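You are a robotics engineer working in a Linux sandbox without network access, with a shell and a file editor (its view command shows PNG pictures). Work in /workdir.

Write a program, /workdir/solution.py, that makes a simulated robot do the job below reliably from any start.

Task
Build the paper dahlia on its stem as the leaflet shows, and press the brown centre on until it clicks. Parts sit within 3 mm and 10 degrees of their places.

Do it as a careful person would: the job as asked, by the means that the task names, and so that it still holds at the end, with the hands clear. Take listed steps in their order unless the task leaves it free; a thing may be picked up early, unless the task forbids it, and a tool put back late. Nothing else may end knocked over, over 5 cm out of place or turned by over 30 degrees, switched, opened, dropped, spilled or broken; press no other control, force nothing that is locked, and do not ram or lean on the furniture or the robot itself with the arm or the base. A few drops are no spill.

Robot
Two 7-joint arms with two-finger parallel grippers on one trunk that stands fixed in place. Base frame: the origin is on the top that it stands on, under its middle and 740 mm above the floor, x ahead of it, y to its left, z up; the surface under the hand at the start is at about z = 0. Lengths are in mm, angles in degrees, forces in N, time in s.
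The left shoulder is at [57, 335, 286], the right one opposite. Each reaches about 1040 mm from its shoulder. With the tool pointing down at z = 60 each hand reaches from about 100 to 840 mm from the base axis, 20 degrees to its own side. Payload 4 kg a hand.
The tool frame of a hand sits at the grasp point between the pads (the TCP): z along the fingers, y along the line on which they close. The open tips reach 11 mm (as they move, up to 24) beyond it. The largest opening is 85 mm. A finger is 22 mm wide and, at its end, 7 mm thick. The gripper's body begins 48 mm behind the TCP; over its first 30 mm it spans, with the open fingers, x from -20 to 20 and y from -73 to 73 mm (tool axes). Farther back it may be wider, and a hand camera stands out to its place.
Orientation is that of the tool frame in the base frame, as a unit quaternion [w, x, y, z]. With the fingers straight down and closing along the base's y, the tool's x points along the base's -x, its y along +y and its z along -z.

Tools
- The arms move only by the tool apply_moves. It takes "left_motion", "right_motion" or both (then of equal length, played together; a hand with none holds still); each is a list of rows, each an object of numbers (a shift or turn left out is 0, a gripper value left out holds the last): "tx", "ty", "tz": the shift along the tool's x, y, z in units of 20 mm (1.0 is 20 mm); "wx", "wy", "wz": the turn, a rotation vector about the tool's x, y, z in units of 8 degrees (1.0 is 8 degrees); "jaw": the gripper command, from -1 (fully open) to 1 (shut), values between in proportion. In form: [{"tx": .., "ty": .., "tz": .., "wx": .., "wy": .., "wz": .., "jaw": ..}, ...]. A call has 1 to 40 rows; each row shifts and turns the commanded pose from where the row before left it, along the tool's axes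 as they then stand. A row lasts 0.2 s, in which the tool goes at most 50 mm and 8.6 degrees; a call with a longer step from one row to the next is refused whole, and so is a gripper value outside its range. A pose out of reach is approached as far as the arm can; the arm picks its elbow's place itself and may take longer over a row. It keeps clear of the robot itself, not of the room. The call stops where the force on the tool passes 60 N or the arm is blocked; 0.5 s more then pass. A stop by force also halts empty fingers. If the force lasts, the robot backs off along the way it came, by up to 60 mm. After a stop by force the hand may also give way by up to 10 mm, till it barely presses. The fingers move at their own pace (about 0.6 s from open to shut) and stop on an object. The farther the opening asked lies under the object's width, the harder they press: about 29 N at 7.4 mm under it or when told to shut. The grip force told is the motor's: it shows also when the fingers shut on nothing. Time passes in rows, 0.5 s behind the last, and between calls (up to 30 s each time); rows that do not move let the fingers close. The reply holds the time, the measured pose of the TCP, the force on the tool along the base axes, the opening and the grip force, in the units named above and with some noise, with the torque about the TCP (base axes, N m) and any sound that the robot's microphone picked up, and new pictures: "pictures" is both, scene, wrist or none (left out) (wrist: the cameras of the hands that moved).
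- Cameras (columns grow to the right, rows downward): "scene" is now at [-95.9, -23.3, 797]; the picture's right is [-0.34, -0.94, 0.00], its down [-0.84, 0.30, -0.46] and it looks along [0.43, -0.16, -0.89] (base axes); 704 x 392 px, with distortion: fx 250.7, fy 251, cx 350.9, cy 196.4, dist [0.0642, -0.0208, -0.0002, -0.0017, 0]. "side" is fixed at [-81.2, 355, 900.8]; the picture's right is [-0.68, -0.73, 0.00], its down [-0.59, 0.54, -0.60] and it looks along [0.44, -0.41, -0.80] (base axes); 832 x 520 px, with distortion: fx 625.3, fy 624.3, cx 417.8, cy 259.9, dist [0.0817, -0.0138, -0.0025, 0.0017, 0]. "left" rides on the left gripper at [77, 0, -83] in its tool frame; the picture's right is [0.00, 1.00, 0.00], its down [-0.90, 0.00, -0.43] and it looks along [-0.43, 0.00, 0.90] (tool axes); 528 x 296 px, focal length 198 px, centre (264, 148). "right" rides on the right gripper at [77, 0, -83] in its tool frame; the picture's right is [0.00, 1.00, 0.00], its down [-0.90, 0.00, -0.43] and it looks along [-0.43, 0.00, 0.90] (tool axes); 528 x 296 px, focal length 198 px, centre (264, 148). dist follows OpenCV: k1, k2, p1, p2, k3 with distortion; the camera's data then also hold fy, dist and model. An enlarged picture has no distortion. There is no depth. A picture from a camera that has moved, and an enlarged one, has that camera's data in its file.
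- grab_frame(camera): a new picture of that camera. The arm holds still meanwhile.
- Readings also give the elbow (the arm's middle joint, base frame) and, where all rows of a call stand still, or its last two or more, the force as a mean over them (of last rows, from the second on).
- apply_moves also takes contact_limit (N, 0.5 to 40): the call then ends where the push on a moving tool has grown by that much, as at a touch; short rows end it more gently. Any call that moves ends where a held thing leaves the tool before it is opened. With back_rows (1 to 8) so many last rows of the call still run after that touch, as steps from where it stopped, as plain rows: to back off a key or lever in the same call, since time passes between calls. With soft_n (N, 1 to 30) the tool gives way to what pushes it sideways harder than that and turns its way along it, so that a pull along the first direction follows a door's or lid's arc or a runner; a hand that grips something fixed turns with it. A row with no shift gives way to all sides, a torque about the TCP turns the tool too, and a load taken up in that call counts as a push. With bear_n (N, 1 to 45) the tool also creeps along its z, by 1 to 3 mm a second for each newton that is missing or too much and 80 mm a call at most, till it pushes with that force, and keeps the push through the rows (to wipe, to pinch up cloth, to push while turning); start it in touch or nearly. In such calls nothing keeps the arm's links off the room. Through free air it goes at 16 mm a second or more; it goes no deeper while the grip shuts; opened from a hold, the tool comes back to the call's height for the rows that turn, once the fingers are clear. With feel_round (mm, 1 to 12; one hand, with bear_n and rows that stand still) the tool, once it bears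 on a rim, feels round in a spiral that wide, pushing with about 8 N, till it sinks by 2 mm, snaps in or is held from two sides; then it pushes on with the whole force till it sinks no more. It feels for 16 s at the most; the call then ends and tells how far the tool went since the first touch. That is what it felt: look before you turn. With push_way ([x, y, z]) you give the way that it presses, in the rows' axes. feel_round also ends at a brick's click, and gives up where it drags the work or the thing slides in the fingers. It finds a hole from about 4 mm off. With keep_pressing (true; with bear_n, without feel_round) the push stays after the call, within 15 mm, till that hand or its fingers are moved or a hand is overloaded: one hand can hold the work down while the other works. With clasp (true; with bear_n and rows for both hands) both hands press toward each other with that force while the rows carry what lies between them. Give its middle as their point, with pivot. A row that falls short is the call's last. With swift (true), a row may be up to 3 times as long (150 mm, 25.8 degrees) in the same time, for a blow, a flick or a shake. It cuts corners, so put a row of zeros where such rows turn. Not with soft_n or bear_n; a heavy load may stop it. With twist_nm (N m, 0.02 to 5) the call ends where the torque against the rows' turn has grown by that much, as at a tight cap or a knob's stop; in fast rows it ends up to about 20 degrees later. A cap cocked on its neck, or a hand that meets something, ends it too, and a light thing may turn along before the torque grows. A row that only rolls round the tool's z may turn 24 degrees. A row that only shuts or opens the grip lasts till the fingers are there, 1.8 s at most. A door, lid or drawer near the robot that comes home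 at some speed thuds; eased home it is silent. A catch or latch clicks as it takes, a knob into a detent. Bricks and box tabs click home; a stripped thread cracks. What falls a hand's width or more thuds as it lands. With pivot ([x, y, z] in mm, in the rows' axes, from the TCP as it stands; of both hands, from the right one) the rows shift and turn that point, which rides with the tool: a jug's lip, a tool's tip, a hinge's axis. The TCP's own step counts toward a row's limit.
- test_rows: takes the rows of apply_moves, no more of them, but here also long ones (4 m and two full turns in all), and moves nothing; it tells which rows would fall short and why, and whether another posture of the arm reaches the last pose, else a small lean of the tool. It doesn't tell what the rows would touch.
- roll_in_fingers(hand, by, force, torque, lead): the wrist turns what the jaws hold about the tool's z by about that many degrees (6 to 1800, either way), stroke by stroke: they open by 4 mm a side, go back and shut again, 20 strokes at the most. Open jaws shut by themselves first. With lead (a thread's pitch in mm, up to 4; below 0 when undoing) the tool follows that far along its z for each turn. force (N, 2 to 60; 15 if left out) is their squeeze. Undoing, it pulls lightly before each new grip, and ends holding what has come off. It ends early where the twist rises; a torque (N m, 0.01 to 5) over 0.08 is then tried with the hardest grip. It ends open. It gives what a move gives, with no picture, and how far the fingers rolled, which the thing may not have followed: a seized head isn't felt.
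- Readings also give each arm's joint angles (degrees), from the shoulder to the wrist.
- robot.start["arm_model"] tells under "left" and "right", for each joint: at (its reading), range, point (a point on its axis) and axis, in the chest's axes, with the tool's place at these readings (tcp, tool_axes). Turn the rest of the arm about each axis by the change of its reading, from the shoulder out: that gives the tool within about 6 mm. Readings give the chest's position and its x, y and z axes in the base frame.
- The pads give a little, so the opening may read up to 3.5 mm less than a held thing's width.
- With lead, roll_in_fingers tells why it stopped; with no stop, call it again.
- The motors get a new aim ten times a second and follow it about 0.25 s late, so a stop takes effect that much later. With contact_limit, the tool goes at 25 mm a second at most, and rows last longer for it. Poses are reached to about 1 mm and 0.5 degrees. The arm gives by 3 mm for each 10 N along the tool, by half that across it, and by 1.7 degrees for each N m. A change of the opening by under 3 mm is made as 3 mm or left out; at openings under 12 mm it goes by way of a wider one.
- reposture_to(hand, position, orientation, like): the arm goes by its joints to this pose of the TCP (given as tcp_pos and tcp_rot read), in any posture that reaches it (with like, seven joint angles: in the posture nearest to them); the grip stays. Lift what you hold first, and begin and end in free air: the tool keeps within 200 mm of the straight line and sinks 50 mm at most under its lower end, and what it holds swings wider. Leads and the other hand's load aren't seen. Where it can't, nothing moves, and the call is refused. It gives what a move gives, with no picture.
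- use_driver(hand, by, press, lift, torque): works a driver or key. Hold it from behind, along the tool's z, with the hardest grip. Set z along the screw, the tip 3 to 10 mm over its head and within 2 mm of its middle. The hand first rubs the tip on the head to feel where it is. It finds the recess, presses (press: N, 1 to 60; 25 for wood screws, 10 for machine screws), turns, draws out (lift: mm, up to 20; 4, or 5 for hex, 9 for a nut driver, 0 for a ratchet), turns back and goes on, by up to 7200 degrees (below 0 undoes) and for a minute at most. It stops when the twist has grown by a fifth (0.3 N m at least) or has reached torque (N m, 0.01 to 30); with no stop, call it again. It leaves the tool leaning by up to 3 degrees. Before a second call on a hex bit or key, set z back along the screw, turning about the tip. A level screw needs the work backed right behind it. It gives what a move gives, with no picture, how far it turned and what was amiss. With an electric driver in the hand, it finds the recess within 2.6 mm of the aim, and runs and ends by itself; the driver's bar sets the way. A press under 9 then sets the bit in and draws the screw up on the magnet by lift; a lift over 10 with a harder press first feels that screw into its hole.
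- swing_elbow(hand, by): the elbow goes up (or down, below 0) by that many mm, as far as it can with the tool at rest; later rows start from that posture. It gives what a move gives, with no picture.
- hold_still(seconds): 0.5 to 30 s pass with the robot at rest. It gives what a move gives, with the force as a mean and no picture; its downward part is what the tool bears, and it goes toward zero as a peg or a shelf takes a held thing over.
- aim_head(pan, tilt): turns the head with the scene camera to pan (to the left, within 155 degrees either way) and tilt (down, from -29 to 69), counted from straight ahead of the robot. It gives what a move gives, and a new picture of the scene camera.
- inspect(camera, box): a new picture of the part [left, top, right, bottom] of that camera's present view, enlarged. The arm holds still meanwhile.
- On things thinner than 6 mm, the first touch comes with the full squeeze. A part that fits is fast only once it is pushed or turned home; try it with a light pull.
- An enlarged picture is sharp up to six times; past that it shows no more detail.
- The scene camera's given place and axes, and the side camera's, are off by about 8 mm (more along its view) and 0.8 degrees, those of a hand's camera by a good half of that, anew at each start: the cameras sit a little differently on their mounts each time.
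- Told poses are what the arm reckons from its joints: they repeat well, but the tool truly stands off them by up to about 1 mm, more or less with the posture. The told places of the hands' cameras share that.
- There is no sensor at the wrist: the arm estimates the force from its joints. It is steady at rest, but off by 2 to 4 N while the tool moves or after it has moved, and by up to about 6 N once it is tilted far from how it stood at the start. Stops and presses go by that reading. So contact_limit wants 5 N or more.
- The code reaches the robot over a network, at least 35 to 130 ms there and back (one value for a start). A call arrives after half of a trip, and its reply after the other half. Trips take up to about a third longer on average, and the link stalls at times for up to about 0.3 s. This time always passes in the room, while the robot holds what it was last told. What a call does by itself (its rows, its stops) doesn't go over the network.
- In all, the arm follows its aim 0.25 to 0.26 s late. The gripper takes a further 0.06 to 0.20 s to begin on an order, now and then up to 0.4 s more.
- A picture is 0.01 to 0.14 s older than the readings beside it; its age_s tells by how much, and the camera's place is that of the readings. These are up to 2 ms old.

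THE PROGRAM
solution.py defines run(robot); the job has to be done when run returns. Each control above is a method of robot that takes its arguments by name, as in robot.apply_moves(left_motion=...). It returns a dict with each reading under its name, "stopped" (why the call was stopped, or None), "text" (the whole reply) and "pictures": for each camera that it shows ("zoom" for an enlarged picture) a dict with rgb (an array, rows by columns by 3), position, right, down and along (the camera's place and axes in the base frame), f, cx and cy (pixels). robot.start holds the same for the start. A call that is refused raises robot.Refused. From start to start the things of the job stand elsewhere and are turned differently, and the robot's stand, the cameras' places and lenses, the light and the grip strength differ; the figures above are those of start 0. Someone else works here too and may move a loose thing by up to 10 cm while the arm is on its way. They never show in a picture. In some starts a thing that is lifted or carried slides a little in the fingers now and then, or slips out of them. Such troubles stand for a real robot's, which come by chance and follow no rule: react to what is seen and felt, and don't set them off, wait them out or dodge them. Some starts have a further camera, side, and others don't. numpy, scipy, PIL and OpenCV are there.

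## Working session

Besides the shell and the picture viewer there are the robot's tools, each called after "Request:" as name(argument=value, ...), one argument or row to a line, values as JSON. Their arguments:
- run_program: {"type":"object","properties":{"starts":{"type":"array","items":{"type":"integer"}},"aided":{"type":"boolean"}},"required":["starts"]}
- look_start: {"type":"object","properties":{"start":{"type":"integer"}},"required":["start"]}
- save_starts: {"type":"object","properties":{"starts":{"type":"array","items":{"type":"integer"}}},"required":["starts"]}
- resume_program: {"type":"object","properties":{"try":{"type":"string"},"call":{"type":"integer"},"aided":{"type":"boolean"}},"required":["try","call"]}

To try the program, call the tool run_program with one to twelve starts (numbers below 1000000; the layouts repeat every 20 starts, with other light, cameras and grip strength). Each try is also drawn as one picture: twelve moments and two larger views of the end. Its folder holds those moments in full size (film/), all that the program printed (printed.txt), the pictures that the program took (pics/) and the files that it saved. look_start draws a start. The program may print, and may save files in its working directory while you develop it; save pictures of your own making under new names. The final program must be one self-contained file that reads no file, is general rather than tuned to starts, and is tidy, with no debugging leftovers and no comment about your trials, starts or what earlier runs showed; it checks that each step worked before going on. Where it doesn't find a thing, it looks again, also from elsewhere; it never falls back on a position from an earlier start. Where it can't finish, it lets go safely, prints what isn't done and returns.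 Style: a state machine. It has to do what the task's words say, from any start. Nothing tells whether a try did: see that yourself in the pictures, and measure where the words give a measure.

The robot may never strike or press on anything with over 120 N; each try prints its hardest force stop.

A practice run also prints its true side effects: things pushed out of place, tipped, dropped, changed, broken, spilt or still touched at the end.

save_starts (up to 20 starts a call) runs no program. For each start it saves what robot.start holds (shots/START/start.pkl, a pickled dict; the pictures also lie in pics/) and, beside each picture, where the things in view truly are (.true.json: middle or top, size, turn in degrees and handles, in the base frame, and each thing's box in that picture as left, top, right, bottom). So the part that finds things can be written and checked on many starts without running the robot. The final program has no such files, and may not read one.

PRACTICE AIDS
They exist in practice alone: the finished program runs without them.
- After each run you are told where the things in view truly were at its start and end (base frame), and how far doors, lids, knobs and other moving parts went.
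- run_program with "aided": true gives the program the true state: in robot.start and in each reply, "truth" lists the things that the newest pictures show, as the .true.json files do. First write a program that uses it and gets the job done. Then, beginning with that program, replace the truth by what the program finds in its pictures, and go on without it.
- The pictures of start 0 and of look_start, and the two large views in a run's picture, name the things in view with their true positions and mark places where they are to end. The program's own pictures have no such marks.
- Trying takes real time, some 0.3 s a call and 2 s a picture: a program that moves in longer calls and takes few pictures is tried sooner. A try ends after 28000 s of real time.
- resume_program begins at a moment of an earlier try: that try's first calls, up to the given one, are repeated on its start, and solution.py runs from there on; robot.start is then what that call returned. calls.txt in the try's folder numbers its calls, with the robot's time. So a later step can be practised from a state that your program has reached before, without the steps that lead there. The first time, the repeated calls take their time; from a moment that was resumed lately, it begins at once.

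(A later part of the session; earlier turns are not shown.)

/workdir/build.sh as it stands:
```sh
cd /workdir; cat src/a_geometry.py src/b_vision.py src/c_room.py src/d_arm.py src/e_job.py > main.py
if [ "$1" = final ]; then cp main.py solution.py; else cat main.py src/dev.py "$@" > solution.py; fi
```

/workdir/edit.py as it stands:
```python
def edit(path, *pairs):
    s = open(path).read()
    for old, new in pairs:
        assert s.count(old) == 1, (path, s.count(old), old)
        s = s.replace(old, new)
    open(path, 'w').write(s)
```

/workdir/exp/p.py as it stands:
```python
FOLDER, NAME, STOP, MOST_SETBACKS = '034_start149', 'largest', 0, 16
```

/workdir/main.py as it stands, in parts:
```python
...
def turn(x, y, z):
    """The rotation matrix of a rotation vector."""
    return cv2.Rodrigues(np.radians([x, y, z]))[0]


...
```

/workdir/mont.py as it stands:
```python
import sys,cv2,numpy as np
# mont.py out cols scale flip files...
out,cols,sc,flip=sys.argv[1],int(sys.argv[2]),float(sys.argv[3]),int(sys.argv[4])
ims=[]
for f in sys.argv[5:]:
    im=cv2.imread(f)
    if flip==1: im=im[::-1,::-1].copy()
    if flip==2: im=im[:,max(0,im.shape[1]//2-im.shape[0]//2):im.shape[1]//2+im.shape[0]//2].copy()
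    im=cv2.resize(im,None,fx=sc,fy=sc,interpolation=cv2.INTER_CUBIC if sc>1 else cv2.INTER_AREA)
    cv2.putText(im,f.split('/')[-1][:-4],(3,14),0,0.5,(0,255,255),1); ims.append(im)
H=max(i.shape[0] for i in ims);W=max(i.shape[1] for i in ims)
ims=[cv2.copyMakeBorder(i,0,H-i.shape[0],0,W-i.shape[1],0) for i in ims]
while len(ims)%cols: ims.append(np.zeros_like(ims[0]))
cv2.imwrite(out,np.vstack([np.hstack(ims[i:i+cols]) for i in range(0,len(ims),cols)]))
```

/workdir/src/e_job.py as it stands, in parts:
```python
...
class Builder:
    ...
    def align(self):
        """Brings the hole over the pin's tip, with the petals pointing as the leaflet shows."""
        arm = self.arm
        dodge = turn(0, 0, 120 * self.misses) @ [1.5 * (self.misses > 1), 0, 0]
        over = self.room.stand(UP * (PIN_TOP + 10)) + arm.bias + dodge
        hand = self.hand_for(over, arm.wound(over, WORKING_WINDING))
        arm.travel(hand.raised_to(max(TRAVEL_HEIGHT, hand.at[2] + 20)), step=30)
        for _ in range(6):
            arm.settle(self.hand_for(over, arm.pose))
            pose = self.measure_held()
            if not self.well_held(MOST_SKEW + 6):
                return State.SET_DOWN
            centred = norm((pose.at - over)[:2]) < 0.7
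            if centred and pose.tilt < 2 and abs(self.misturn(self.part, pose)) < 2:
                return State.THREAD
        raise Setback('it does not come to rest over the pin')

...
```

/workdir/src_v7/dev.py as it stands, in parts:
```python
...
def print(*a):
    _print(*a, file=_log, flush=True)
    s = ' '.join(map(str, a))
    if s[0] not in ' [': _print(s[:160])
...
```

Request:
run_program(
  starts=[200,201,202,203,204,205,206,207,208,209],
)

```text
start 200: the program ran to its end; ended at 634 s after 522 calls; force stops 0; side effects: none; picture: runs/040_start200/film.png
truly, at the start (base frame, mm): calyx middle [235.0, -197.0, 14.0], turned 175.0 degrees; largest petal ring middle [415.0, 152.0, 16.0], turned -90.0 degrees; large petal ring middle [422.0, -237.0, 20.0], turned -90.0 degrees; medium petal ring middle [234.0, 262.0, 24.0], turned -35.0 degrees; small petal ring middle [501.0, 302.0, 25.0], turned 64.0 degrees; stamen ring middle [152.0, -311.0, 12.0], turned 20.0 degrees; flower centre middle [244.0, 120.0, 23.0], turned -56.0 degrees; dahlia stem stand middle [315.0, -25.0, 86.0], turned -90.0 degrees; dahlia project board middle [360.0, -25.0, 5.0], turned -90.0 degrees; dahlia leaflet middle [640.0, -28.0, 133.0], turned -88.0 degrees
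truly, at the end (base frame, mm): calyx middle [315.0, -25.0, 99.0], turned 151.0 degrees; largest petal ring middle [312.0, -27.0, 110.0], turned -140.0 degrees; large petal ring middle [317.0, -24.0, 125.0], turned 14.0 degrees; medium petal ring middle [314.0, -25.0, 139.0], turned -30.0 degrees; small petal ring middle [315.0, -25.0, 150.0], turned -31.0 degrees; stamen ring middle [315.0, -25.0, 156.0], turned -126.0 degrees; flower centre middle [315.0, -25.0, 168.0], turned -28.0 degrees
small petal ring, grasp: the fingers do not get deep enough
The dahlia is built and its centre has clicked on.

start 201: the program ran to its end; ended at 671 s after 543 calls; force stops 0; side effects: none; picture: runs/040_start201/film.png
truly, at the start (base frame, mm): calyx middle [242.0, -314.0, 14.0], turned -177.0 degrees; largest petal ring middle [415.0, 102.0, 16.0], turned -90.0 degrees; large petal ring middle [443.0, -264.0, 20.0], turned 95.0 degrees; medium petal ring middle [319.0, 256.0, 24.0], turned -96.0 degrees; small petal ring middle [200.0, 78.0, 22.0], turned -44.0 degrees; stamen ring middle [234.0, -426.0, 21.0], turned -118.0 degrees; flower centre middle [491.0, 215.0, 23.0], turned 5.0 degrees; dahlia stem stand middle [315.0, -75.0, 86.0], turned -90.0 degrees; dahlia project board middle [360.0, -75.0, 5.0], turned -90.0 degrees; dahlia leaflet middle [644.0, -98.0, 133.0], turned -91.0 degrees
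truly, at the end (base frame, mm): calyx middle [314.0, -75.0, 99.0], turned 150.0 degrees; largest petal ring middle [312.0, -77.0, 110.0], turned -143.0 degrees; large petal ring middle [313.0, -74.0, 125.0], turned 167.0 degrees; medium petal ring middle [315.0, -75.0, 139.0], turned 150.0 degrees; small petal ring middle [315.0, -75.0, 150.0], turned 88.0 degrees; stamen ring middle [315.0, -75.0, 156.0], turned 17.0 degrees; flower centre middle [315.0, -75.0, 168.0], turned -81.0 degrees
The dahlia is built and its centre has clicked on.

start 202: the program ran to its end; ended at 658 s after 515 calls; force stops 0; side effects: none; picture: runs/040_start202/film.png
truly, at the start (base frame, mm): calyx middle [197.0, -232.0, 14.0], turned 94.0 degrees; largest petal ring middle [365.0, 202.0, 16.0], turned -90.0 degrees; large petal ring middle [372.0, -187.0, 20.0], turned -90.0 degrees; medium petal ring middle [200.0, 331.0, 24.0], turned 16.0 degrees; small petal ring middle [220.0, 175.0, 25.0], turned -90.0 degrees; stamen ring middle [200.0, -340.0, 21.0], turned -95.0 degrees; flower centre middle [447.0, 329.0, 23.0], turned -56.0 degrees; dahlia leaflet middle [584.0, 60.0, 133.0], turned -90.0 degrees; dahlia stem stand middle [265.0, 25.0, 86.0], turned -90.0 degrees; dahlia project board middle [310.0, 25.0, 5.0], turned -90.0 degrees
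truly, at the end (base frame, mm): calyx middle [265.0, 25.0, 99.0], turned 91.0 degrees; largest petal ring middle [262.0, 25.0, 110.0], turned 167.0 degrees; large petal ring middle [267.0, 25.0, 125.0], turned 12.0 degrees; medium petal ring middle [265.0, 25.0, 139.0], turned 30.0 degrees; small petal ring middle [265.0, 25.0, 150.0], turned -32.0 degrees; stamen ring middle [265.0, 25.0, 156.0], turned -127.0 degrees; flower centre middle [265.0, 25.0, 168.0], turned -163.0 degrees
brown centre, align: the left arm was stopped: stopped in row 5 (left hand): the held thing left the tool; the commanded pose is now the measured one
The dahlia is built and its centre has clicked on.

start 203: the program ran to its end; ended at 806 s after 629 calls; force stops 0; side effects: none; picture: runs/040_start203/film.png
truly, at the start (base frame, mm): calyx middle [199.0, -260.0, 11.0], turned -53.0 degrees; largest petal ring middle [415.0, 102.0, 16.0], turned -90.0 degrees; large petal ring middle [404.0, -276.0, 20.0], turned 10.0 degrees; medium petal ring middle [214.0, 255.0, 24.0], turned 51.0 degrees; small petal ring middle [270.0, 75.0, 25.0], turned -90.0 degrees; stamen ring middle [230.0, -429.0, 21.0], turned -70.0 degrees; flower centre middle [501.0, 234.0, 23.0], turned 116.0 degrees; dahlia leaflet middle [638.0, -61.0, 133.0], turned -91.0 degrees; dahlia stem stand middle [315.0, -75.0, 86.0], turned -90.0 degrees; dahlia project board middle [360.0, -75.0, 5.0], turned -90.0 degrees
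truly, at the end (base frame, mm): calyx middle [315.0, -75.0, 99.0], turned 150.0 degrees; largest petal ring middle [312.0, -74.0, 110.0], turned 167.0 degrees; large petal ring middle [314.0, -72.0, 125.0], turned 116.0 degrees; medium petal ring middle [315.0, -75.0, 139.0], turned 90.0 degrees; small petal ring middle [315.0, -74.0, 150.0], turned -29.0 degrees; stamen ring middle [315.0, -75.0, 156.0], turned 91.0 degrees; flower centre middle [315.0, -75.0, 168.0], turned 15.0 degrees
calyx, align: the left arm was stopped: stopped in row 13 (left hand): the held thing left the tool; the commanded pose is now the measured one
calyx, lift: the right arm was stopped: stopped in row 2 (right hand): the held thing left the tool; the commanded pose is now the measured one
The dahlia is built and its centre has clicked on.

start 204: the program ran to its end; ended at 761 s after 591 calls; force stops 0; side effects: none; picture: runs/040_start204/film.png
truly, at the start (base frame, mm): calyx middle [245.0, -298.0, 14.0], turned -18.0 degrees; largest petal ring middle [415.0, 52.0, 16.0], turned -90.0 degrees; large petal ring middle [430.0, -285.0, 20.0], turned 95.0 degrees; medium petal ring middle [250.0, 230.0, 24.0], turned 61.0 degrees; small petal ring middle [226.0, 3.0, 25.0], turned -174.0 degrees; stamen ring middle [196.0, -458.0, 15.0], turned 94.0 degrees; flower centre middle [506.0, 223.0, 23.0], turned 166.0 degrees; dahlia leaflet middle [648.0, -136.0, 133.0], turned -90.0 degrees; dahlia stem stand middle [315.0, -125.0, 86.0], turned -90.0 degrees; dahlia project board middle [360.0, -125.0, 5.0], turned -90.0 degrees
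truly, at the end (base frame, mm): calyx middle [315.0, -125.0, 99.0], turned -30.0 degrees; largest petal ring middle [313.0, -127.0, 110.0], turned -142.0 degrees; large petal ring middle [313.0, -124.0, 125.0], turned 168.0 degrees; medium petal ring middle [315.0, -124.0, 139.0], turned 91.0 degrees; small petal ring middle [315.0, -125.0, 150.0], turned -150.0 degrees; stamen ring middle [315.0, -125.0, 156.0], turned -55.0 degrees; flower centre middle [315.0, -125.0, 168.0], turned 74.0 degrees
small petal ring, grasp: it has moved
The dahlia is built and its centre has clicked on.

start 205: the program ran to its end; ended at 616 s after 482 calls; force stops 0; side effects: none; picture: runs/040_start205/film.png
truly, at the start (base frame, mm): calyx middle [243.0, -180.0, 14.0], turned 58.0 degrees; largest petal ring middle [446.0, 140.0, 16.0], turned 179.0 degrees; large petal ring middle [448.0, -240.0, 20.0], turned -84.0 degrees; medium petal ring middle [241.0, 368.0, 18.0], turned 66.0 degrees; small petal ring middle [288.0, 218.0, 25.0], turned 59.0 degrees; stamen ring middle [262.0, -366.0, 21.0], turned 95.0 degrees; flower centre middle [452.0, 252.0, 23.0], turned 6.0 degrees; dahlia leaflet middle [643.0, 28.0, 133.0], turned -91.0 degrees; dahlia stem stand middle [315.0, -25.0, 86.0], turned -90.0 degrees; dahlia project board middle [360.0, -25.0, 5.0], turned -90.0 degrees
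truly, at the end (base frame, mm): calyx middle [315.0, -25.0, 99.0], turned 31.0 degrees; largest petal ring middle [314.0, -23.0, 110.0], turned 115.0 degrees; large petal ring middle [317.0, -24.0, 125.0], turned 12.0 degrees; medium petal ring middle [315.0, -24.0, 139.0], turned -90.0 degrees; small petal ring middle [315.0, -24.0, 150.0], turned -30.0 degrees; stamen ring middle [315.0, -24.0, 156.0], turned -126.0 degrees; flower centre middle [315.0, -25.0, 168.0], turned -89.0 degrees
The dahlia is built and its centre has clicked on.

start 206: the program ran to its end; ended at 662 s after 511 calls; force stops 0; side effects: none; picture: runs/040_start206/film.png
truly, at the start (base frame, mm): calyx middle [265.0, -187.0, 14.0], turned -172.0 degrees; largest petal ring middle [415.0, 152.0, 16.0], turned -90.0 degrees; large petal ring middle [455.0, -208.0, 20.0], turned -91.0 degrees; medium petal ring middle [246.0, 319.0, 24.0], turned -18.0 degrees; small petal ring middle [233.0, 115.0, 25.0], turned -34.0 degrees; stamen ring middle [240.0, -317.0, 21.0], turned -132.0 degrees; flower centre middle [477.0, 304.0, 23.0], turned -37.0 degrees; dahlia leaflet middle [641.0, -57.0, 133.0], turned -89.0 degrees; dahlia stem stand middle [315.0, -25.0, 86.0], turned -90.0 degrees; dahlia project board middle [360.0, -25.0, 5.0], turned -90.0 degrees
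truly, at the end (base frame, mm): calyx middle [315.0, -25.0, 99.0], turned 149.0 degrees; largest petal ring middle [313.0, -27.0, 110.0], turned -143.0 degrees; large petal ring middle [317.0, -24.0, 125.0], turned 12.0 degrees; medium petal ring middle [315.0, -24.0, 139.0], turned 30.0 degrees; small petal ring middle [315.0, -25.0, 150.0], turned -30.0 degrees; stamen ring middle [315.0, -25.0, 156.0], turned -164.0 degrees; flower centre middle [315.0, -25.0, 168.0], turned -135.0 degrees
medium petal ring, grasp: it has moved
The dahlia is built and its centre has clicked on.

start 207: the program ran to its end; ended at 922 s after 724 calls; force stops 0; side effects: none; picture: runs/040_start207/film.png
truly, at the start (base frame, mm): calyx middle [275.0, -206.0, 14.0], turned -164.0 degrees; largest petal ring middle [415.0, 152.0, 16.0], turned -90.0 degrees; large petal ring middle [422.0, -237.0, 20.0], turned -90.0 degrees; medium petal ring middle [241.0, 344.0, 24.0], turned 127.0 degrees; small petal ring middle [229.0, 179.0, 25.0], turned 144.0 degrees; stamen ring middle [225.0, -371.0, 21.0], turned -105.0 degrees; flower centre middle [449.0, 274.0, 23.0], turned -54.0 degrees; dahlia stem stand middle [315.0, -25.0, 86.0], turned -90.0 degrees; dahlia leaflet middle [629.0, -10.0, 133.0], turned -91.0 degrees; dahlia project board middle [360.0, -25.0, 5.0], turned -90.0 degrees
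truly, at the end (base frame, mm): calyx middle [315.0, -25.0, 99.0], turned -148.0 degrees; largest petal ring middle [312.0, -24.0, 110.0], turned 167.0 degrees; large petal ring middle [317.0, -24.0, 125.0], turned 12.0 degrees; medium petal ring middle [315.0, -24.0, 139.0], turned 149.0 degrees; small petal ring middle [315.0, -25.0, 150.0], turned 150.0 degrees; stamen ring middle [315.0, -25.0, 156.0], turned -126.0 degrees; flower centre middle [315.0, -25.0, 168.0], turned -143.0 degrees
largest petal ring, align: the left arm was stopped: stopped in row 8 (left hand): the held thing left the tool; the commanded pose is now the measured one
The dahlia is built and its centre has clicked on.

start 208: the program ran to its end; ended at 641 s after 507 calls; force stops 0; side effects: none; picture: runs/040_start208/film.png
truly, at the start (base frame, mm): calyx middle [208.0, -204.0, 14.0], turned -80.0 degrees; largest petal ring middle [415.0, 152.0, 16.0], turned -90.0 degrees; large petal ring middle [444.0, -192.0, 20.0], turned 5.0 degrees; medium petal ring middle [310.0, 362.0, 19.0], turned -175.0 degrees; small petal ring middle [270.0, 125.0, 25.0], turned -90.0 degrees; stamen ring middle [291.0, -344.0, 21.0], turned -91.0 degrees; flower centre middle [383.0, 273.0, 23.0], turned 75.0 degrees; dahlia leaflet middle [640.0, -22.0, 133.0], turned -92.0 degrees; dahlia stem stand middle [315.0, -25.0, 86.0], turned -90.0 degrees; dahlia project board middle [360.0, -25.0, 5.0], turned -90.0 degrees
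truly, at the end (base frame, mm): calyx middle [315.0, -26.0, 99.0], turned -151.0 degrees; largest petal ring middle [313.0, -28.0, 110.0], turned -141.0 degrees; large petal ring middle [316.0, -23.0, 125.0], turned 64.0 degrees; medium petal ring middle [315.0, -25.0, 139.0], turned 30.0 degrees; small petal ring middle [315.0, -25.0, 150.0], turned -31.0 degrees; stamen ring middle [315.0, -25.0, 156.0], turned 18.0 degrees; flower centre middle [315.0, -25.0, 168.0], turned -19.0 degrees
The dahlia is built and its centre has clicked on.

start 209: the program ran to its end; ended at 788 s after 609 calls; force stops 0; side effects: none; picture: runs/040_start209/film.png
truly, at the start (base frame, mm): calyx middle [252.0, -164.0, 14.0], turned -13.0 degrees; largest petal ring middle [412.0, 144.0, 16.0], turned 92.0 degrees; large petal ring middle [422.0, -237.0, 20.0], turned -90.0 degrees; medium petal ring middle [251.0, 282.0, 24.0], turned 167.0 degrees; small petal ring middle [241.0, 144.0, 25.0], turned 95.0 degrees; stamen ring middle [196.0, -306.0, 15.0], turned 158.0 degrees; flower centre middle [477.0, 298.0, 23.0], turned -164.0 degrees; dahlia leaflet middle [630.0, -24.0, 133.0], turned -91.0 degrees; dahlia stem stand middle [315.0, -25.0, 86.0], turned -90.0 degrees; dahlia project board middle [360.0, -25.0, 5.0], turned -90.0 degrees
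truly, at the end (base frame, mm): calyx middle [315.0, -26.0, 99.0], turned -32.0 degrees; largest petal ring middle [318.0, -25.0, 110.0], turned 12.0 degrees; large petal ring middle [318.0, -25.0, 125.0], turned 12.0 degrees; medium petal ring middle [316.0, -26.0, 139.0], turned -150.0 degrees; small petal ring middle [315.0, -26.0, 150.0], turned 89.0 degrees; stamen ring middle [315.0, -26.0, 156.0], turned 89.0 degrees; flower centre middle [315.0, -25.0, 168.0], turned 90.0 degrees
calyx, grasp: the fingers have not closed on it
small petal ring, thread: it does not slide down the pin
small petal ring, thread: it does not slide down the pin
small petal ring, thread: it does not slide down the pin
The dahlia is built and its centre has clicked on.
```

```bash
cd /workdir; awk '/\[find\] small/{f=1} /\[find\] stamen/{f=0} f' runs/040_start209/log.txt | cut -c1-230 | head -70; grep "mount" runs/040_start209/log.txt
```

```text
[find] small petal ring #335 t=423.7 right
   joints [[-10, 9, 21, 76, -3, 95, 140], [-20, 10, 10, 76, -2, 95, 139]]
[examine] small petal ring #338 t=428.6 right
   choose right at[251.2 149.1 230. ] lean[0. 0.] yaw -81.9 wind 150 slack 144  0.0s
   d037 0.98 at[239.7 145.4   8.2] lean[0.2 0.4] yaw 95.1  
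[grasp] small petal ring #345 t=437.8 right
   choose left at[239.9 145.3  37.1] lean[0.2 0.4] yaw 65.1 wind 111 slack 21 skew 0 0.0s
   d038 0.92 at[241.7 144.2   8.7] lean[-0.1  0.1] yaw 95.1  
   feel [ -0.   -0.3 -37. ] left 0.5 [241.8 144.6  46.1]
     #360 t=461.6 apply_moves stopped=stopped in row 4 (left hand): touch heard=None [241.4, 144.4, 39.8] [-1.6, -0.3, 0.2] w 25.7 []
   feel [-0. -0. -8.] left 2.2 [241.4 144.4  39.8]
   closed asked 11.4 width 18.5 force 31.7
[lift] small petal ring #362 t=463.6 left
   d039 0.77 at[242.9 143.7 198.9] lean[-1.  -0.3] yaw 87.6 | rel at[  0.1  -1.  -31. ] lean[-0.5  0.5] yaw 22.5 w 18.5 
   d040 0.79 at[243.5 145.  197.2] lean[ 0.9 -0.6] yaw 147.7 | rel at[  1.6  -1.  -32.7] lean[ 0.1 -1.3] yaw 82.7 w 18.5 
[align] small petal ring #367 t=467.9 left
   d041 0.77 at[315.9 -24.2 173.3] lean[1.2 0.3] yaw 149.7 | rel at[  2.5  -1.2 -33.4] lean[ 0.7 -2.3] yaw 82.9 w 18.5 
   d042 0.79 at[316. -24. 173.] lean[1.3 0.2] yaw 149.7 | rel at[  2.7  -1.2 -33.6] lean[ 0.7 -2.4] yaw 82.9 w 18.5 
   d043 0.84 at[315.3 -24.9 174.1] lean[-0.2 -0.3] yaw 149.2 | rel at[  2.2  -0.5 -33.5] lean[ 0.6 -2.2] yaw 83.1 w 18.5 
[thread] small petal ring #381 t=484.9 left
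     #382 t=488.0 apply_moves stopped=stopped in row 10 (left hand): touch heard=None [313.8, -25.7, 194.5] [-2.5, 0.6, 0.6] w 18.5 []
     #384 t=490.3 apply_moves stopped=stopped in row 5 (left hand): touch heard=None [314.0, -26.1, 194.7] [-1.9, 0.8, 1.0] w 18.5 []
   feel [ -0.   -0.  -36.1] left 23.1 [314.  -26.1 194.7]
small petal ring, thread: it does not slide down the pin
[recover] small petal ring #384 t=490.3 left
[align] small petal ring #386 t=492.0 left
   d044 0.81 at[316.2 -24.9 173.7] lean[ 0.4 -0.3] yaw 149.2 | rel at[  2.5  -0.9 -33.7] lean[ 0.6 -2.4] yaw 83.0 w 18.5 
   d045 0.75 at[315.2 -25.9 175.3] lean[-1.2  0.4] yaw 149.0 | rel at[  1.5  -0.9 -32.7] lean[ 0.4 -1.3] yaw 82.8 w 18.5 
   d046 0.78 at[315.6 -25.1 174.2] lean[0.  0.2] yaw 149.3 | rel at[  2.5  -0.9 -33.7] lean[ 0.7 -2.5] yaw 83.1 w 18.5 
[thread] small petal ring #400 t=503.0 left
     #401 t=508.3 apply_moves stopped=stopped in row 10 (left hand): touch heard=None [314.4, -25.4, 194.4] [-0.7, 1.5, -0.1] w 18.5 []
     #403 t=510.6 apply_moves stopped=stopped in row 5 (left hand): touch heard=None [314.6, -25.7, 194.3] [-1.8, 1.8, -0.3] w 18.5 []
   feel [ -0.   -0.  -36.2] left 22.5 [314.6 -25.7 194.3]
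small petal ring, thread: it does not slide down the pin
[recover] small petal ring #403 t=510.6 left
[align] small petal ring #405 t=512.3 left
   d047 0.79 at[314.9 -26.7 174.7] lean[-0.4 -0.2] yaw 149.2 | rel at[  2.   -1.  -32.9] lean[ 0.6 -2. ] yaw 83.0 w 18.5 
   d048 0.80 at[315.  -26.6 174.5] lean[-0.2 -0.3] yaw 149.2 | rel at[  2.2  -1.  -33.1] lean[ 0.6 -2.3] yaw 83.0 w 18.5 
[thread] small petal ring #409 t=515.4 left
     #410 t=520.6 apply_moves stopped=stopped in row 10 (left hand): touch heard=None [313.5, -26.8, 194.6] [-1.4, 1.5, 1.7] w 18.5 []
     #412 t=522.9 apply_moves stopped=stopped in row 5 (left hand): touch heard=None [313.7, -26.8, 194.5] [-1.7, -0.2, 1.6] w 18.5 []
   feel [ -0.   -0.  -36.5] left 23.3 [313.7 -26.8 194.5]
small petal ring, thread: it does not slide down the pin
[recover] small petal ring #412 t=522.9 left
[align] small petal ring #414 t=524.6 left
   d049 0.82 at[317.1 -25.4 174.2] lean[-0.8 -0.2] yaw 149.4 | rel at[  1.8  -0.9 -33. ] lean[ 0.2 -1.7] yaw 82.6 w 18.5 
[thread] small petal ring #423 t=531.6 left
   feel [ -0.   -0.  -36.2] left -0.0 [315.5 -24.2 171. ]
[seat] small petal ring #424 t=536.4 left
   d050 0.78 at[316.6 -24.4 137.8] lean[-0.8  0.3] yaw 149.6 | rel at[  1.6  -0.7 -33.1] lean[ 0.6 -1.4] yaw 83.0 w 18.5 
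   d051 0.78 at[316.6 -24.4 137.7] lean[-0.6  0.4] yaw 149.6 | rel at[  1.7  -0.7 -33.1] lean[ 0.7 -1.5] yaw 83.0 w 18.5 
   feel [-0.  -0.  -4.3] left 0.4 [315.8 -23.9 167. ]
[verify] small petal ring #429 t=544.2 left
   d052 0.91 at[315.7 -25.4 132.2] lean[-0.5  0.5] yaw -30.7  
   d053 0.99 at[315.9 -25.7 123.2] lean[-0.1  0.2] yaw -90.6  
   d054 0.56 at[313.9 -24.7 123.9] lean[-3.3 -0.8] yaw -35.2  
   d055 0.92 at[316.1 -25.6 113.3] lean[-0.5  0.3] yaw -91.0  
   d056 0.92 at[316.1 -25.6 113.3] lean[-0.5  0.3] yaw -39.6  
   d057 0.97 at[316.1 -25.5 103.6] lean[-0.2  0. ] yaw -91.1  
   d058 0.97 at[316.1 -25.5 103.6] lean[-0.2  0. ] yaw -39.6  
   mount [0.97, 1.68, 8.08, -0.14, 0.15, 0.39] stand [315.47, -25.16, 9.0] from [312.3 -30.    9. ] share 0.81
   mount [-3.38, 2.04, 3.8, 0.46, -0.07, -0.21] stand [314.35, -23.61, 9.0] from [315.5 -19.2   9. ] share 0.82
```

View /workdir/runs/040_start209/film.png

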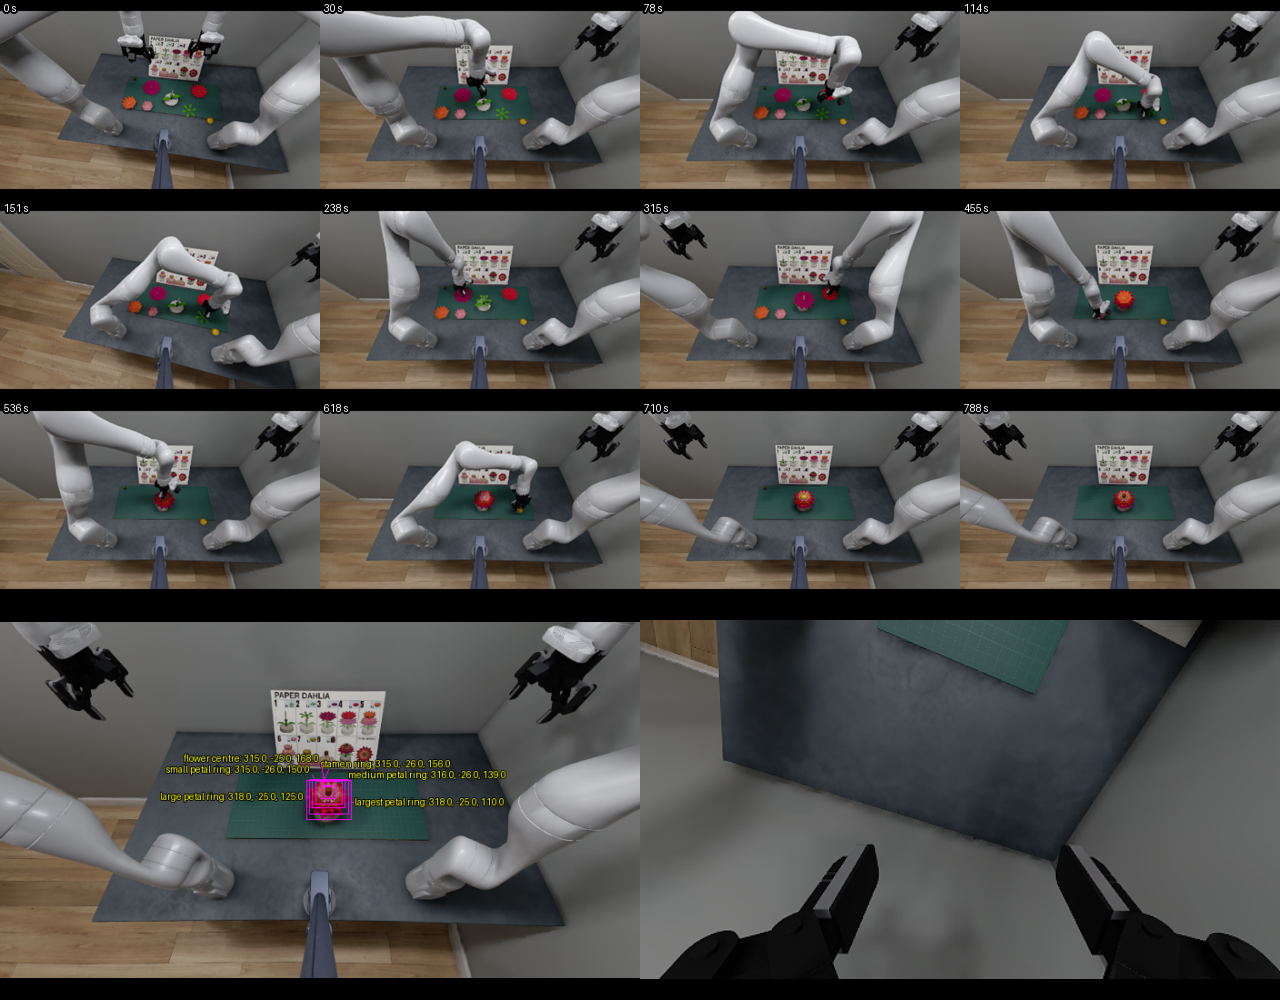

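```bash
cd /workdir; python3 mont.py /tmp/m.png 2 1.0 0 runs/040_start209/d038_*.jpg runs/040_start209/d043_*.jpg runs/040_start209/d049_*.jpg runs/040_start209/d050_*.jpg; python3 -c "
from PIL import Image; print(Image.open('/tmp/m.png').size)"; for r in runs/040_*; do awk '/\[align\] small/{f=1} /\[thread\] small/{f=0} f' $r/log.txt | grep " d0" | tail -1 | cut -c1-130; done
```

```text
(1056, 592)
   d041 0.80 at[316.7 -24.  173.6] lean[-0.1 -0.8] yaw -150.1 | rel at[  2.4   0.1 -30.6] lean[-0.4 -1.4] yaw 179.6 w 19.2 
   d046 0.77 at[317.2 -75.3 172.6] lean[-2.1 -1.1] yaw -30.6 | rel at[ -1.8   0.9 -31.4] lean[-0.5  5.2] yaw 2.1 w 19.5 
   d041 0.83 at[264.2  25.6 174.3] lean[0.1 0.1] yaw 149.8 | rel at[  0.8   0.1 -31.7] lean[-0.1 -1.2] yaw 163.4 w 19.0 
   d049 0.85 at[315.5 -74.2 174.2] lean[-0.  0.] yaw 29.5 | rel at[  0.6   0.7 -29.8] lean[-0.  -0.5] yaw 60.0 w 20.1 
   d040 0.79 at[ 314.3 -123.8  174.2] lean[-0.1  0.1] yaw 30.0 | rel at[  1.3  -0.2 -31.6] lean[-0.2 -1.4] yaw 105.8 w 19.3 
   d043 0.75 at[314.5 -22.8 173.2] lean[ 0.4 -0.2] yaw -90.1 | rel at[ -0.1   1.6 -30. ] lean[-0.2  1.2] yaw -121.5 w 19.2 
   d041 0.77 at[315.7 -24.1 175.2] lean[ 0.5 -0.3] yaw 89.6 | rel at[  1.1   0.6 -30. ] lean[-0.2 -1. ] yaw 165.6 w 20.1 
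   d056 0.84 at[314.3 -24.6 174.3] lean[ 0.4 -0.1] yaw 30.1 | rel at[  0.7  -0.  -31.7] lean[ 0.2 -1. ] yaw 105.5 w 19.9 
   d043 0.83 at[316.1 -24.5 174.8] lean[-0.4 -0.2] yaw 90.2 | rel at[  0.6   1.1 -29.2] lean[0.1 1. ] yaw 120.4 w 20.0 
   d049 0.82 at[317.1 -25.4 174.2] lean[-0.8 -0.2] yaw 149.4 | rel at[  1.8  -0.9 -33. ] lean[ 0.2 -1.7] yaw 82.6 w 18.5 
```

View /tmp/m.png

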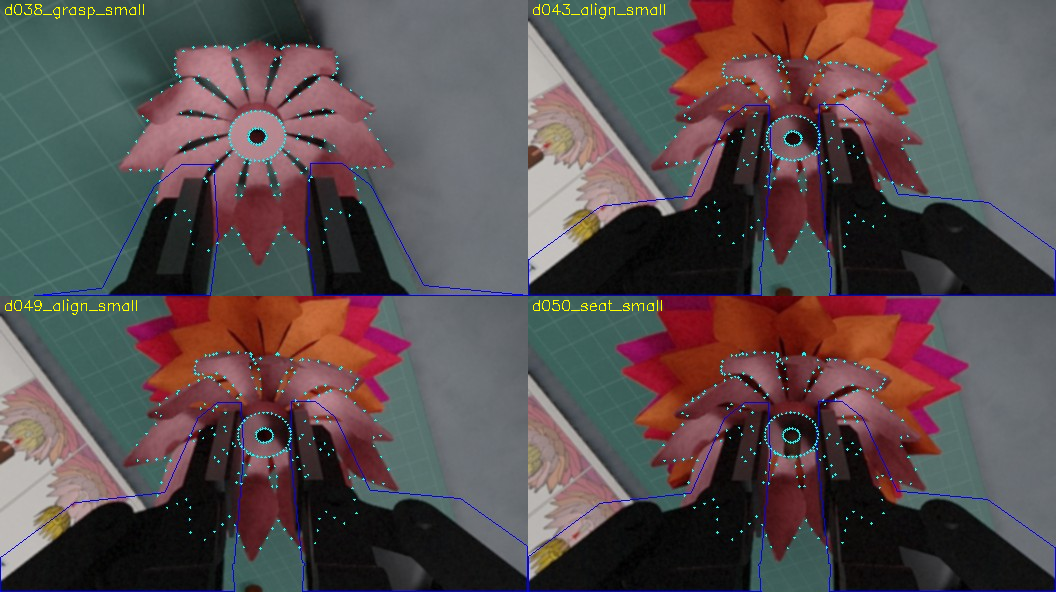

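Request:
run_program(
  starts=[210,211,212,213,214,215,216,217,218,219],
)

```text
start 210: the program ran to its end; ended at 590 s after 501 calls; force stops 0; side effects: none; picture: runs/041_start210/film.png
truly, at the start (base frame, mm): calyx middle [192.0, -276.0, 14.0], turned -7.0 degrees; largest petal ring middle [365.0, 52.0, 16.0], turned -90.0 degrees; large petal ring middle [372.0, -337.0, 20.0], turned -90.0 degrees; medium petal ring middle [251.0, 230.0, 24.0], turned 2.0 degrees; small petal ring middle [220.0, 25.0, 25.0], turned -90.0 degrees; stamen ring middle [252.0, -436.0, 21.0], turned 94.0 degrees; flower centre middle [356.0, 242.0, 23.0], turned -4.0 degrees; dahlia leaflet middle [584.0, -143.0, 133.0], turned -88.0 degrees; dahlia stem stand middle [265.0, -125.0, 86.0], turned -90.0 degrees; dahlia project board middle [310.0, -125.0, 5.0], turned -90.0 degrees
truly, at the end (base frame, mm): calyx middle [265.0, -125.0, 99.0], turned -150.0 degrees; largest petal ring middle [262.0, -125.0, 110.0], turned 166.0 degrees; large petal ring middle [267.0, -124.0, 125.0], turned 13.0 degrees; medium petal ring middle [265.0, -125.0, 139.0], turned 29.0 degrees; small petal ring middle [265.0, -125.0, 150.0], turned -30.0 degrees; stamen ring middle [265.0, -125.0, 156.0], turned -125.0 degrees; flower centre middle [265.0, -125.0, 168.0], turned -105.0 degrees
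The dahlia is built and its centre has clicked on.

start 211: the program ran to its end; ended at 594 s after 484 calls; force stops 0; side effects: none; picture: runs/041_start211/film.png
truly, at the start (base frame, mm): calyx middle [246.0, -233.0, 14.0], turned -11.0 degrees; largest petal ring middle [427.0, 112.0, 16.0], turned -173.0 degrees; large petal ring middle [452.0, -247.0, 20.0], turned 180.0 degrees; medium petal ring middle [235.0, 305.0, 21.0], turned 179.0 degrees; small petal ring middle [203.0, 88.0, 23.0], turned -163.0 degrees; stamen ring middle [229.0, -368.0, 21.0], turned -89.0 degrees; flower centre middle [373.0, 248.0, 23.0], turned 175.0 degrees; dahlia leaflet middle [638.0, -64.0, 133.0], turned -92.0 degrees; dahlia stem stand middle [315.0, -75.0, 86.0], turned -90.0 degrees; dahlia project board middle [360.0, -75.0, 5.0], turned -90.0 degrees
truly, at the end (base frame, mm): calyx middle [315.0, -75.0, 99.0], turned -31.0 degrees; largest petal ring middle [314.0, -73.0, 110.0], turned 116.0 degrees; large petal ring middle [315.0, -77.0, 125.0], turned -89.0 degrees; medium petal ring middle [315.0, -75.0, 139.0], turned 31.0 degrees; small petal ring middle [315.0, -75.0, 150.0], turned -91.0 degrees; stamen ring middle [315.0, -75.0, 156.0], turned -125.0 degrees; flower centre middle [315.0, -75.0, 168.0], turned 88.0 degrees
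The dahlia is built and its centre has clicked on.

start 212: the program ran to its end; ended at 640 s after 524 calls; force stops 0; side effects: none; picture: runs/041_start212/film.png
truly, at the start (base frame, mm): calyx middle [254.0, -299.0, 14.0], turned 116.0 degrees; largest petal ring middle [415.0, 52.0, 16.0], turned -90.0 degrees; large petal ring middle [433.0, -321.0, 20.0], turned 151.0 degrees; medium petal ring middle [243.0, 204.0, 24.0], turned 54.0 degrees; small petal ring middle [211.0, 16.0, 25.0], turned 102.0 degrees; stamen ring middle [215.0, -434.0, 21.0], turned 159.0 degrees; flower centre middle [464.0, 241.0, 23.0], turned -15.0 degrees; dahlia leaflet middle [639.0, -149.0, 133.0], turned -90.0 degrees; dahlia stem stand middle [315.0, -125.0, 86.0], turned -90.0 degrees; dahlia project board middle [360.0, -125.0, 5.0], turned -90.0 degrees
truly, at the end (base frame, mm): calyx middle [315.0, -124.0, 99.0], turned 91.0 degrees; largest petal ring middle [312.0, -127.0, 110.0], turned -140.0 degrees; large petal ring middle [313.0, -126.0, 125.0], turned -140.0 degrees; medium petal ring middle [314.0, -124.0, 139.0], turned 91.0 degrees; small petal ring middle [315.0, -125.0, 150.0], turned 151.0 degrees; stamen ring middle [314.0, -124.0, 156.0], turned -53.0 degrees; flower centre middle [315.0, -125.0, 168.0], turned -147.0 degrees
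brown centre, align: the left arm was stopped: stopped in row 9 (left hand): the held thing left the tool; the commanded pose is now the measured one
The dahlia is built and its centre has clicked on.

start 213: the program ran to its end; ended at 731 s after 589 calls; force stops 0; side effects: none; picture: runs/041_start213/film.png
truly, at the start (base frame, mm): calyx middle [259.0, -186.0, 14.0], turned 149.0 degrees; largest petal ring middle [415.0, 152.0, 16.0], turned -90.0 degrees; large petal ring middle [422.0, -237.0, 20.0], turned -90.0 degrees; medium petal ring middle [202.0, 289.0, 22.0], turned 59.0 degrees; small petal ring middle [280.0, 124.0, 25.0], turned -90.0 degrees; stamen ring middle [224.0, -304.0, 21.0], turned 71.0 degrees; flower centre middle [508.0, 283.0, 23.0], turned 116.0 degrees; dahlia leaflet middle [631.0, -37.0, 133.0], turned -88.0 degrees; dahlia project board middle [360.0, -25.0, 5.0], turned -90.0 degrees; dahlia stem stand middle [315.0, -25.0, 86.0], turned -90.0 degrees
truly, at the end (base frame, mm): calyx middle [315.0, -26.0, 99.0], turned 90.0 degrees; largest petal ring middle [312.0, -25.0, 110.0], turned 168.0 degrees; large petal ring middle [317.0, -24.0, 125.0], turned 12.0 degrees; medium petal ring middle [315.0, -25.0, 139.0], turned 89.0 degrees; small petal ring middle [314.0, -25.0, 150.0], turned -29.0 degrees; stamen ring middle [315.0, -26.0, 156.0], turned 54.0 degrees; flower centre middle [315.0, -25.0, 168.0], turned 13.0 degrees
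medium petal ring, grasp: the fingers do not get deep enough
The dahlia is built and its centre has clicked on.

start 214: the program ran to its end; ended at 611 s after 505 calls; force stops 0; side effects: none; picture: runs/041_start214/film.png
truly, at the start (base frame, mm): calyx middle [250.0, -138.0, 14.0], turned 36.0 degrees; largest petal ring middle [415.0, 202.0, 16.0], turned -90.0 degrees; large petal ring middle [422.0, -187.0, 20.0], turned -90.0 degrees; medium petal ring middle [231.0, 337.0, 24.0], turned 71.0 degrees; small petal ring middle [230.0, 174.0, 25.0], turned 1.0 degrees; stamen ring middle [262.0, -282.0, 21.0], turned -88.0 degrees; flower centre middle [454.0, 323.0, 23.0], turned 21.0 degrees; dahlia leaflet middle [636.0, -35.0, 133.0], turned -91.0 degrees; dahlia stem stand middle [315.0, 25.0, 86.0], turned -90.0 degrees; dahlia project board middle [360.0, 25.0, 5.0], turned -90.0 degrees
truly, at the end (base frame, mm): calyx middle [314.0, 25.0, 99.0], turned 89.0 degrees; largest petal ring middle [312.0, 25.0, 110.0], turned 166.0 degrees; large petal ring middle [317.0, 25.0, 125.0], turned 12.0 degrees; medium petal ring middle [315.0, 24.0, 139.0], turned 89.0 degrees; small petal ring middle [315.0, 24.0, 150.0], turned 29.0 degrees; stamen ring middle [315.0, 25.0, 156.0], turned -127.0 degrees; flower centre middle [315.0, 25.0, 168.0], turned -76.0 degrees
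The dahlia is built and its centre has clicked on.

start 215: the program ran to its end; ended at 630 s after 532 calls; force stops 0; side effects: none; picture: runs/041_start215/film.png
truly, at the start (base frame, mm): calyx middle [208.0, -195.0, 14.0], turned 84.0 degrees; largest petal ring middle [415.0, 152.0, 16.0], turned -90.0 degrees; large petal ring middle [436.0, -244.0, 20.0], turned -172.0 degrees; medium petal ring middle [224.0, 261.0, 24.0], turned 104.0 degrees; small petal ring middle [270.0, 125.0, 25.0], turned -90.0 degrees; stamen ring middle [238.0, -383.0, 21.0], turned -33.0 degrees; flower centre middle [372.0, 332.0, 23.0], turned -26.0 degrees; dahlia leaflet middle [638.0, -47.0, 133.0], turned -90.0 degrees; dahlia project board middle [360.0, -25.0, 5.0], turned -90.0 degrees; dahlia stem stand middle [315.0, -25.0, 86.0], turned -90.0 degrees
truly, at the end (base frame, mm): calyx middle [315.0, -25.0, 99.0], turned 30.0 degrees; largest petal ring middle [313.0, -27.0, 110.0], turned -142.0 degrees; large petal ring middle [315.0, -28.0, 125.0], turned -90.0 degrees; medium petal ring middle [315.0, -25.0, 139.0], turned 150.0 degrees; small petal ring middle [316.0, -25.0, 150.0], turned -30.0 degrees; stamen ring middle [315.0, -25.0, 156.0], turned 53.0 degrees; flower centre middle [315.0, -25.0, 168.0], turned -130.0 degrees
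stamen ring, grasp: the fingers have not closed on it
The dahlia is built and its centre has clicked on.

start 216: the program ran to its end; ended at 665 s after 532 calls; force stops 0; side effects: none; picture: runs/041_start216/film.png
truly, at the start (base frame, mm): calyx middle [225.0, 15.0, 14.0], turned -5.0 degrees; largest petal ring middle [415.0, 52.0, 16.0], turned -90.0 degrees; large petal ring middle [422.0, -337.0, 20.0], turned -90.0 degrees; medium petal ring middle [294.0, 262.0, 19.0], turned 176.0 degrees; small petal ring middle [425.0, 233.0, 25.0], turned -95.0 degrees; stamen ring middle [282.0, -478.0, 21.0], turned 75.0 degrees; flower centre middle [264.0, 107.0, 23.0], turned 156.0 degrees; dahlia leaflet middle [628.0, -109.0, 133.0], turned -92.0 degrees; dahlia stem stand middle [315.0, -125.0, 86.0], turned -90.0 degrees; dahlia project board middle [360.0, -125.0, 5.0], turned -90.0 degrees
truly, at the end (base frame, mm): calyx middle [314.0, -125.0, 99.0], turned -32.0 degrees; largest petal ring middle [312.0, -127.0, 110.0], turned -141.0 degrees; large petal ring middle [316.0, -124.0, 125.0], turned 14.0 degrees; medium petal ring middle [314.0, -125.0, 139.0], turned 31.0 degrees; small petal ring middle [314.0, -125.0, 150.0], turned 151.0 degrees; stamen ring middle [315.0, -125.0, 156.0], turned -161.0 degrees; flower centre middle [315.0, -125.0, 168.0], turned 96.0 degrees
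The dahlia is built and its centre has clicked on.

start 217: the program ran to its end; ended at 676 s after 535 calls; force stops 0; side effects: none; picture: runs/041_start217/film.png
truly, at the start (base frame, mm): calyx middle [205.0, -184.0, 13.0], turned -17.0 degrees; largest petal ring middle [415.0, 152.0, 16.0], turned -90.0 degrees; large petal ring middle [422.0, -237.0, 20.0], turned -90.0 degrees; medium petal ring middle [259.0, 338.0, 24.0], turned -61.0 degrees; small petal ring middle [226.0, 161.0, 25.0], turned -142.0 degrees; stamen ring middle [202.0, -318.0, 18.0], turned -105.0 degrees; flower centre middle [457.0, 299.0, 23.0], turned -78.0 degrees; dahlia leaflet middle [629.0, 11.0, 133.0], turned -90.0 degrees; dahlia stem stand middle [315.0, -25.0, 86.0], turned -90.0 degrees; dahlia project board middle [360.0, -25.0, 5.0], turned -90.0 degrees
truly, at the end (base frame, mm): calyx middle [315.0, -26.0, 99.0], turned -31.0 degrees; largest petal ring middle [312.0, -24.0, 110.0], turned 168.0 degrees; large petal ring middle [317.0, -24.0, 125.0], turned 13.0 degrees; medium petal ring middle [315.0, -25.0, 139.0], turned -32.0 degrees; small petal ring middle [314.0, -25.0, 150.0], turned -91.0 degrees; stamen ring middle [314.0, -25.0, 156.0], turned -162.0 degrees; flower centre middle [315.0, -25.0, 168.0], turned -176.0 degrees
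The dahlia is built and its centre has clicked on.

start 218: the program ran to its end; ended at 653 s after 508 calls; force stops 0; side effects: none; picture: runs/041_start218/film.png
truly, at the start (base frame, mm): calyx middle [191.0, -152.0, 14.0], turned 28.0 degrees; largest petal ring middle [365.0, 202.0, 16.0], turned -90.0 degrees; large petal ring middle [390.0, -156.0, 20.0], turned 108.0 degrees; medium petal ring middle [232.0, 393.0, 24.0], turned 71.0 degrees; small petal ring middle [204.0, 197.0, 25.0], turned -170.0 degrees; stamen ring middle [165.0, -283.0, 21.0], turned 33.0 degrees; flower centre middle [137.0, 83.0, 12.0], turned 72.0 degrees; dahlia leaflet middle [594.0, 50.0, 133.0], turned -91.0 degrees; dahlia stem stand middle [265.0, 25.0, 86.0], turned -90.0 degrees; dahlia project board middle [310.0, 25.0, 5.0], turned -90.0 degrees
truly, at the end (base frame, mm): calyx middle [265.0, 25.0, 99.0], turned 31.0 degrees; largest petal ring middle [263.0, 26.0, 110.0], turned 167.0 degrees; large petal ring middle [262.0, 25.0, 125.0], turned 167.0 degrees; medium petal ring middle [264.0, 25.0, 139.0], turned 149.0 degrees; small petal ring middle [264.0, 25.0, 150.0], turned -151.0 degrees; stamen ring middle [265.0, 25.0, 156.0], turned -90.0 degrees; flower centre middle [265.0, 25.0, 168.0], turned 115.0 degrees
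The dahlia is built and its centre has clicked on.

start 219: the program ran to its end; ended at 663 s after 535 calls; force stops 0; side effects: none; picture: runs/041_start219/film.png
truly, at the start (base frame, mm): calyx middle [375.0, -364.0, 14.0], turned 155.0 degrees; largest petal ring middle [415.0, 152.0, 16.0], turned -90.0 degrees; large petal ring middle [447.0, -208.0, 20.0], turned -179.0 degrees; medium petal ring middle [204.0, 247.0, 22.0], turned 87.0 degrees; small petal ring middle [270.0, 125.0, 25.0], turned -90.0 degrees; stamen ring middle [195.0, -333.0, 15.0], turned 74.0 degrees; flower centre middle [496.0, 300.0, 23.0], turned 89.0 degrees; dahlia leaflet middle [632.0, -14.0, 133.0], turned -91.0 degrees; dahlia stem stand middle [315.0, -25.0, 86.0], turned -90.0 degrees; dahlia project board middle [360.0, -25.0, 5.0], turned -90.0 degrees
truly, at the end (base frame, mm): calyx middle [315.0, -25.0, 99.0], turned -90.0 degrees; largest petal ring middle [312.0, -27.0, 110.0], turned -142.0 degrees; large petal ring middle [315.0, -27.0, 125.0], turned -90.0 degrees; medium petal ring middle [315.0, -25.0, 139.0], turned -90.0 degrees; small petal ring middle [314.0, -25.0, 150.0], turned -30.0 degrees; stamen ring middle [315.0, -24.0, 156.0], turned 17.0 degrees; flower centre middle [315.0, -25.0, 168.0], turned -10.0 degrees
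The dahlia is built and its centre has clicked on.
```

```bash
cd /workdir; python3 - <<'E'
from edit import edit
edit('src/e_job.py',
("dodge = turn(0, 0, 120 * self.misses)", "sidestep = turn(0, 0, 120 * self.misses)"),
("+ arm.bias + dodge", "+ arm.bias + sidestep"))
E
cat exp/drop2.py; ls pics | head -30; printf "SEED, PDROP, RMAX = 5, 0.45, 1.1\nNDROP = dict(calyx=1, largest=1, large=1, medium=1, small=1, stamen=1, brown=1)\n" > exp/p.py; sh build.sh exp/p.py exp/drop2.py; ls runs | head -12
```

```text
import random as _rnd
_D = {'done': {}, 'rng': None}
_travel = Arm.travel
def _dtravel(self, goal, step=45):
    b = _T['b']
    if _D['rng'] is None: _D['rng'] = _rnd.Random(float(self.robot.start['left_tcp_pos'][0]) + float(self.robot.start['pictures']['scene']['rgb'].sum()) + SEED)
    rng = _D['rng']
    if b and b.held is not None and _T['state'] == 'align' and self.holds(b.grip):
        n = _D['done'][b.part.name] = _D['done'].get(b.part.name, 0) + 1
        far = norm((goal.at - self.pose.at)[:2])
        if n <= NDROP.get(b.part.name.split()[0], 0) and far > 60 and rng.random() < PDROP:
            r = min(far, rng.uniform(8, (b.room.flower_radius() + b.part.radius) * RMAX))
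            rows = self.rows([goal], 3, 8); k = max(1, int(len(rows) * (1 - r / far)))
            here = self.pose
            for row in rows[:k]:
                v = list(row.values()); here = here @ Pose(FINGERS_DOWN @ v[:3] * 20, turn(*FINGERS_DOWN @ v[3:] * 8))
            self.go(here, step=30); w = self.asked_opening
            self.play([{'jaw': float(1 - 2 * (b.part.grip.width + 4) / 85)}]); self.robot.hold_still(seconds=0.5)
            self.play([{'jaw': float(1 - 2 * w / 85)}])
            print('DROP %s at %s r=%.0f' % (b.part.name, self.pose.at - b.room.stand.at, r))
            b.setbacks -= 1
            raise Setback('dropped')
    return _travel(self, goal, step)
Arm.travel = _dtravel
a.png
b.png
c.png
cal_11left.png
cal_11right.png
cal_t7left.png
cal_t7right.png
leaf.png
m.png
m1.png
m2.png
shape_calyx.png
shape_large.png
shape_largest.png
shape_medium.png
shape_small.png
shape_stamen.png
sheet0.png
sheet1.png
sv.png
002_start1
003_start0
004_start0
005_start6
006_start6
007_start6
008_start6
009_start6
010_start11
010_start7
011_start26
011_start31
```

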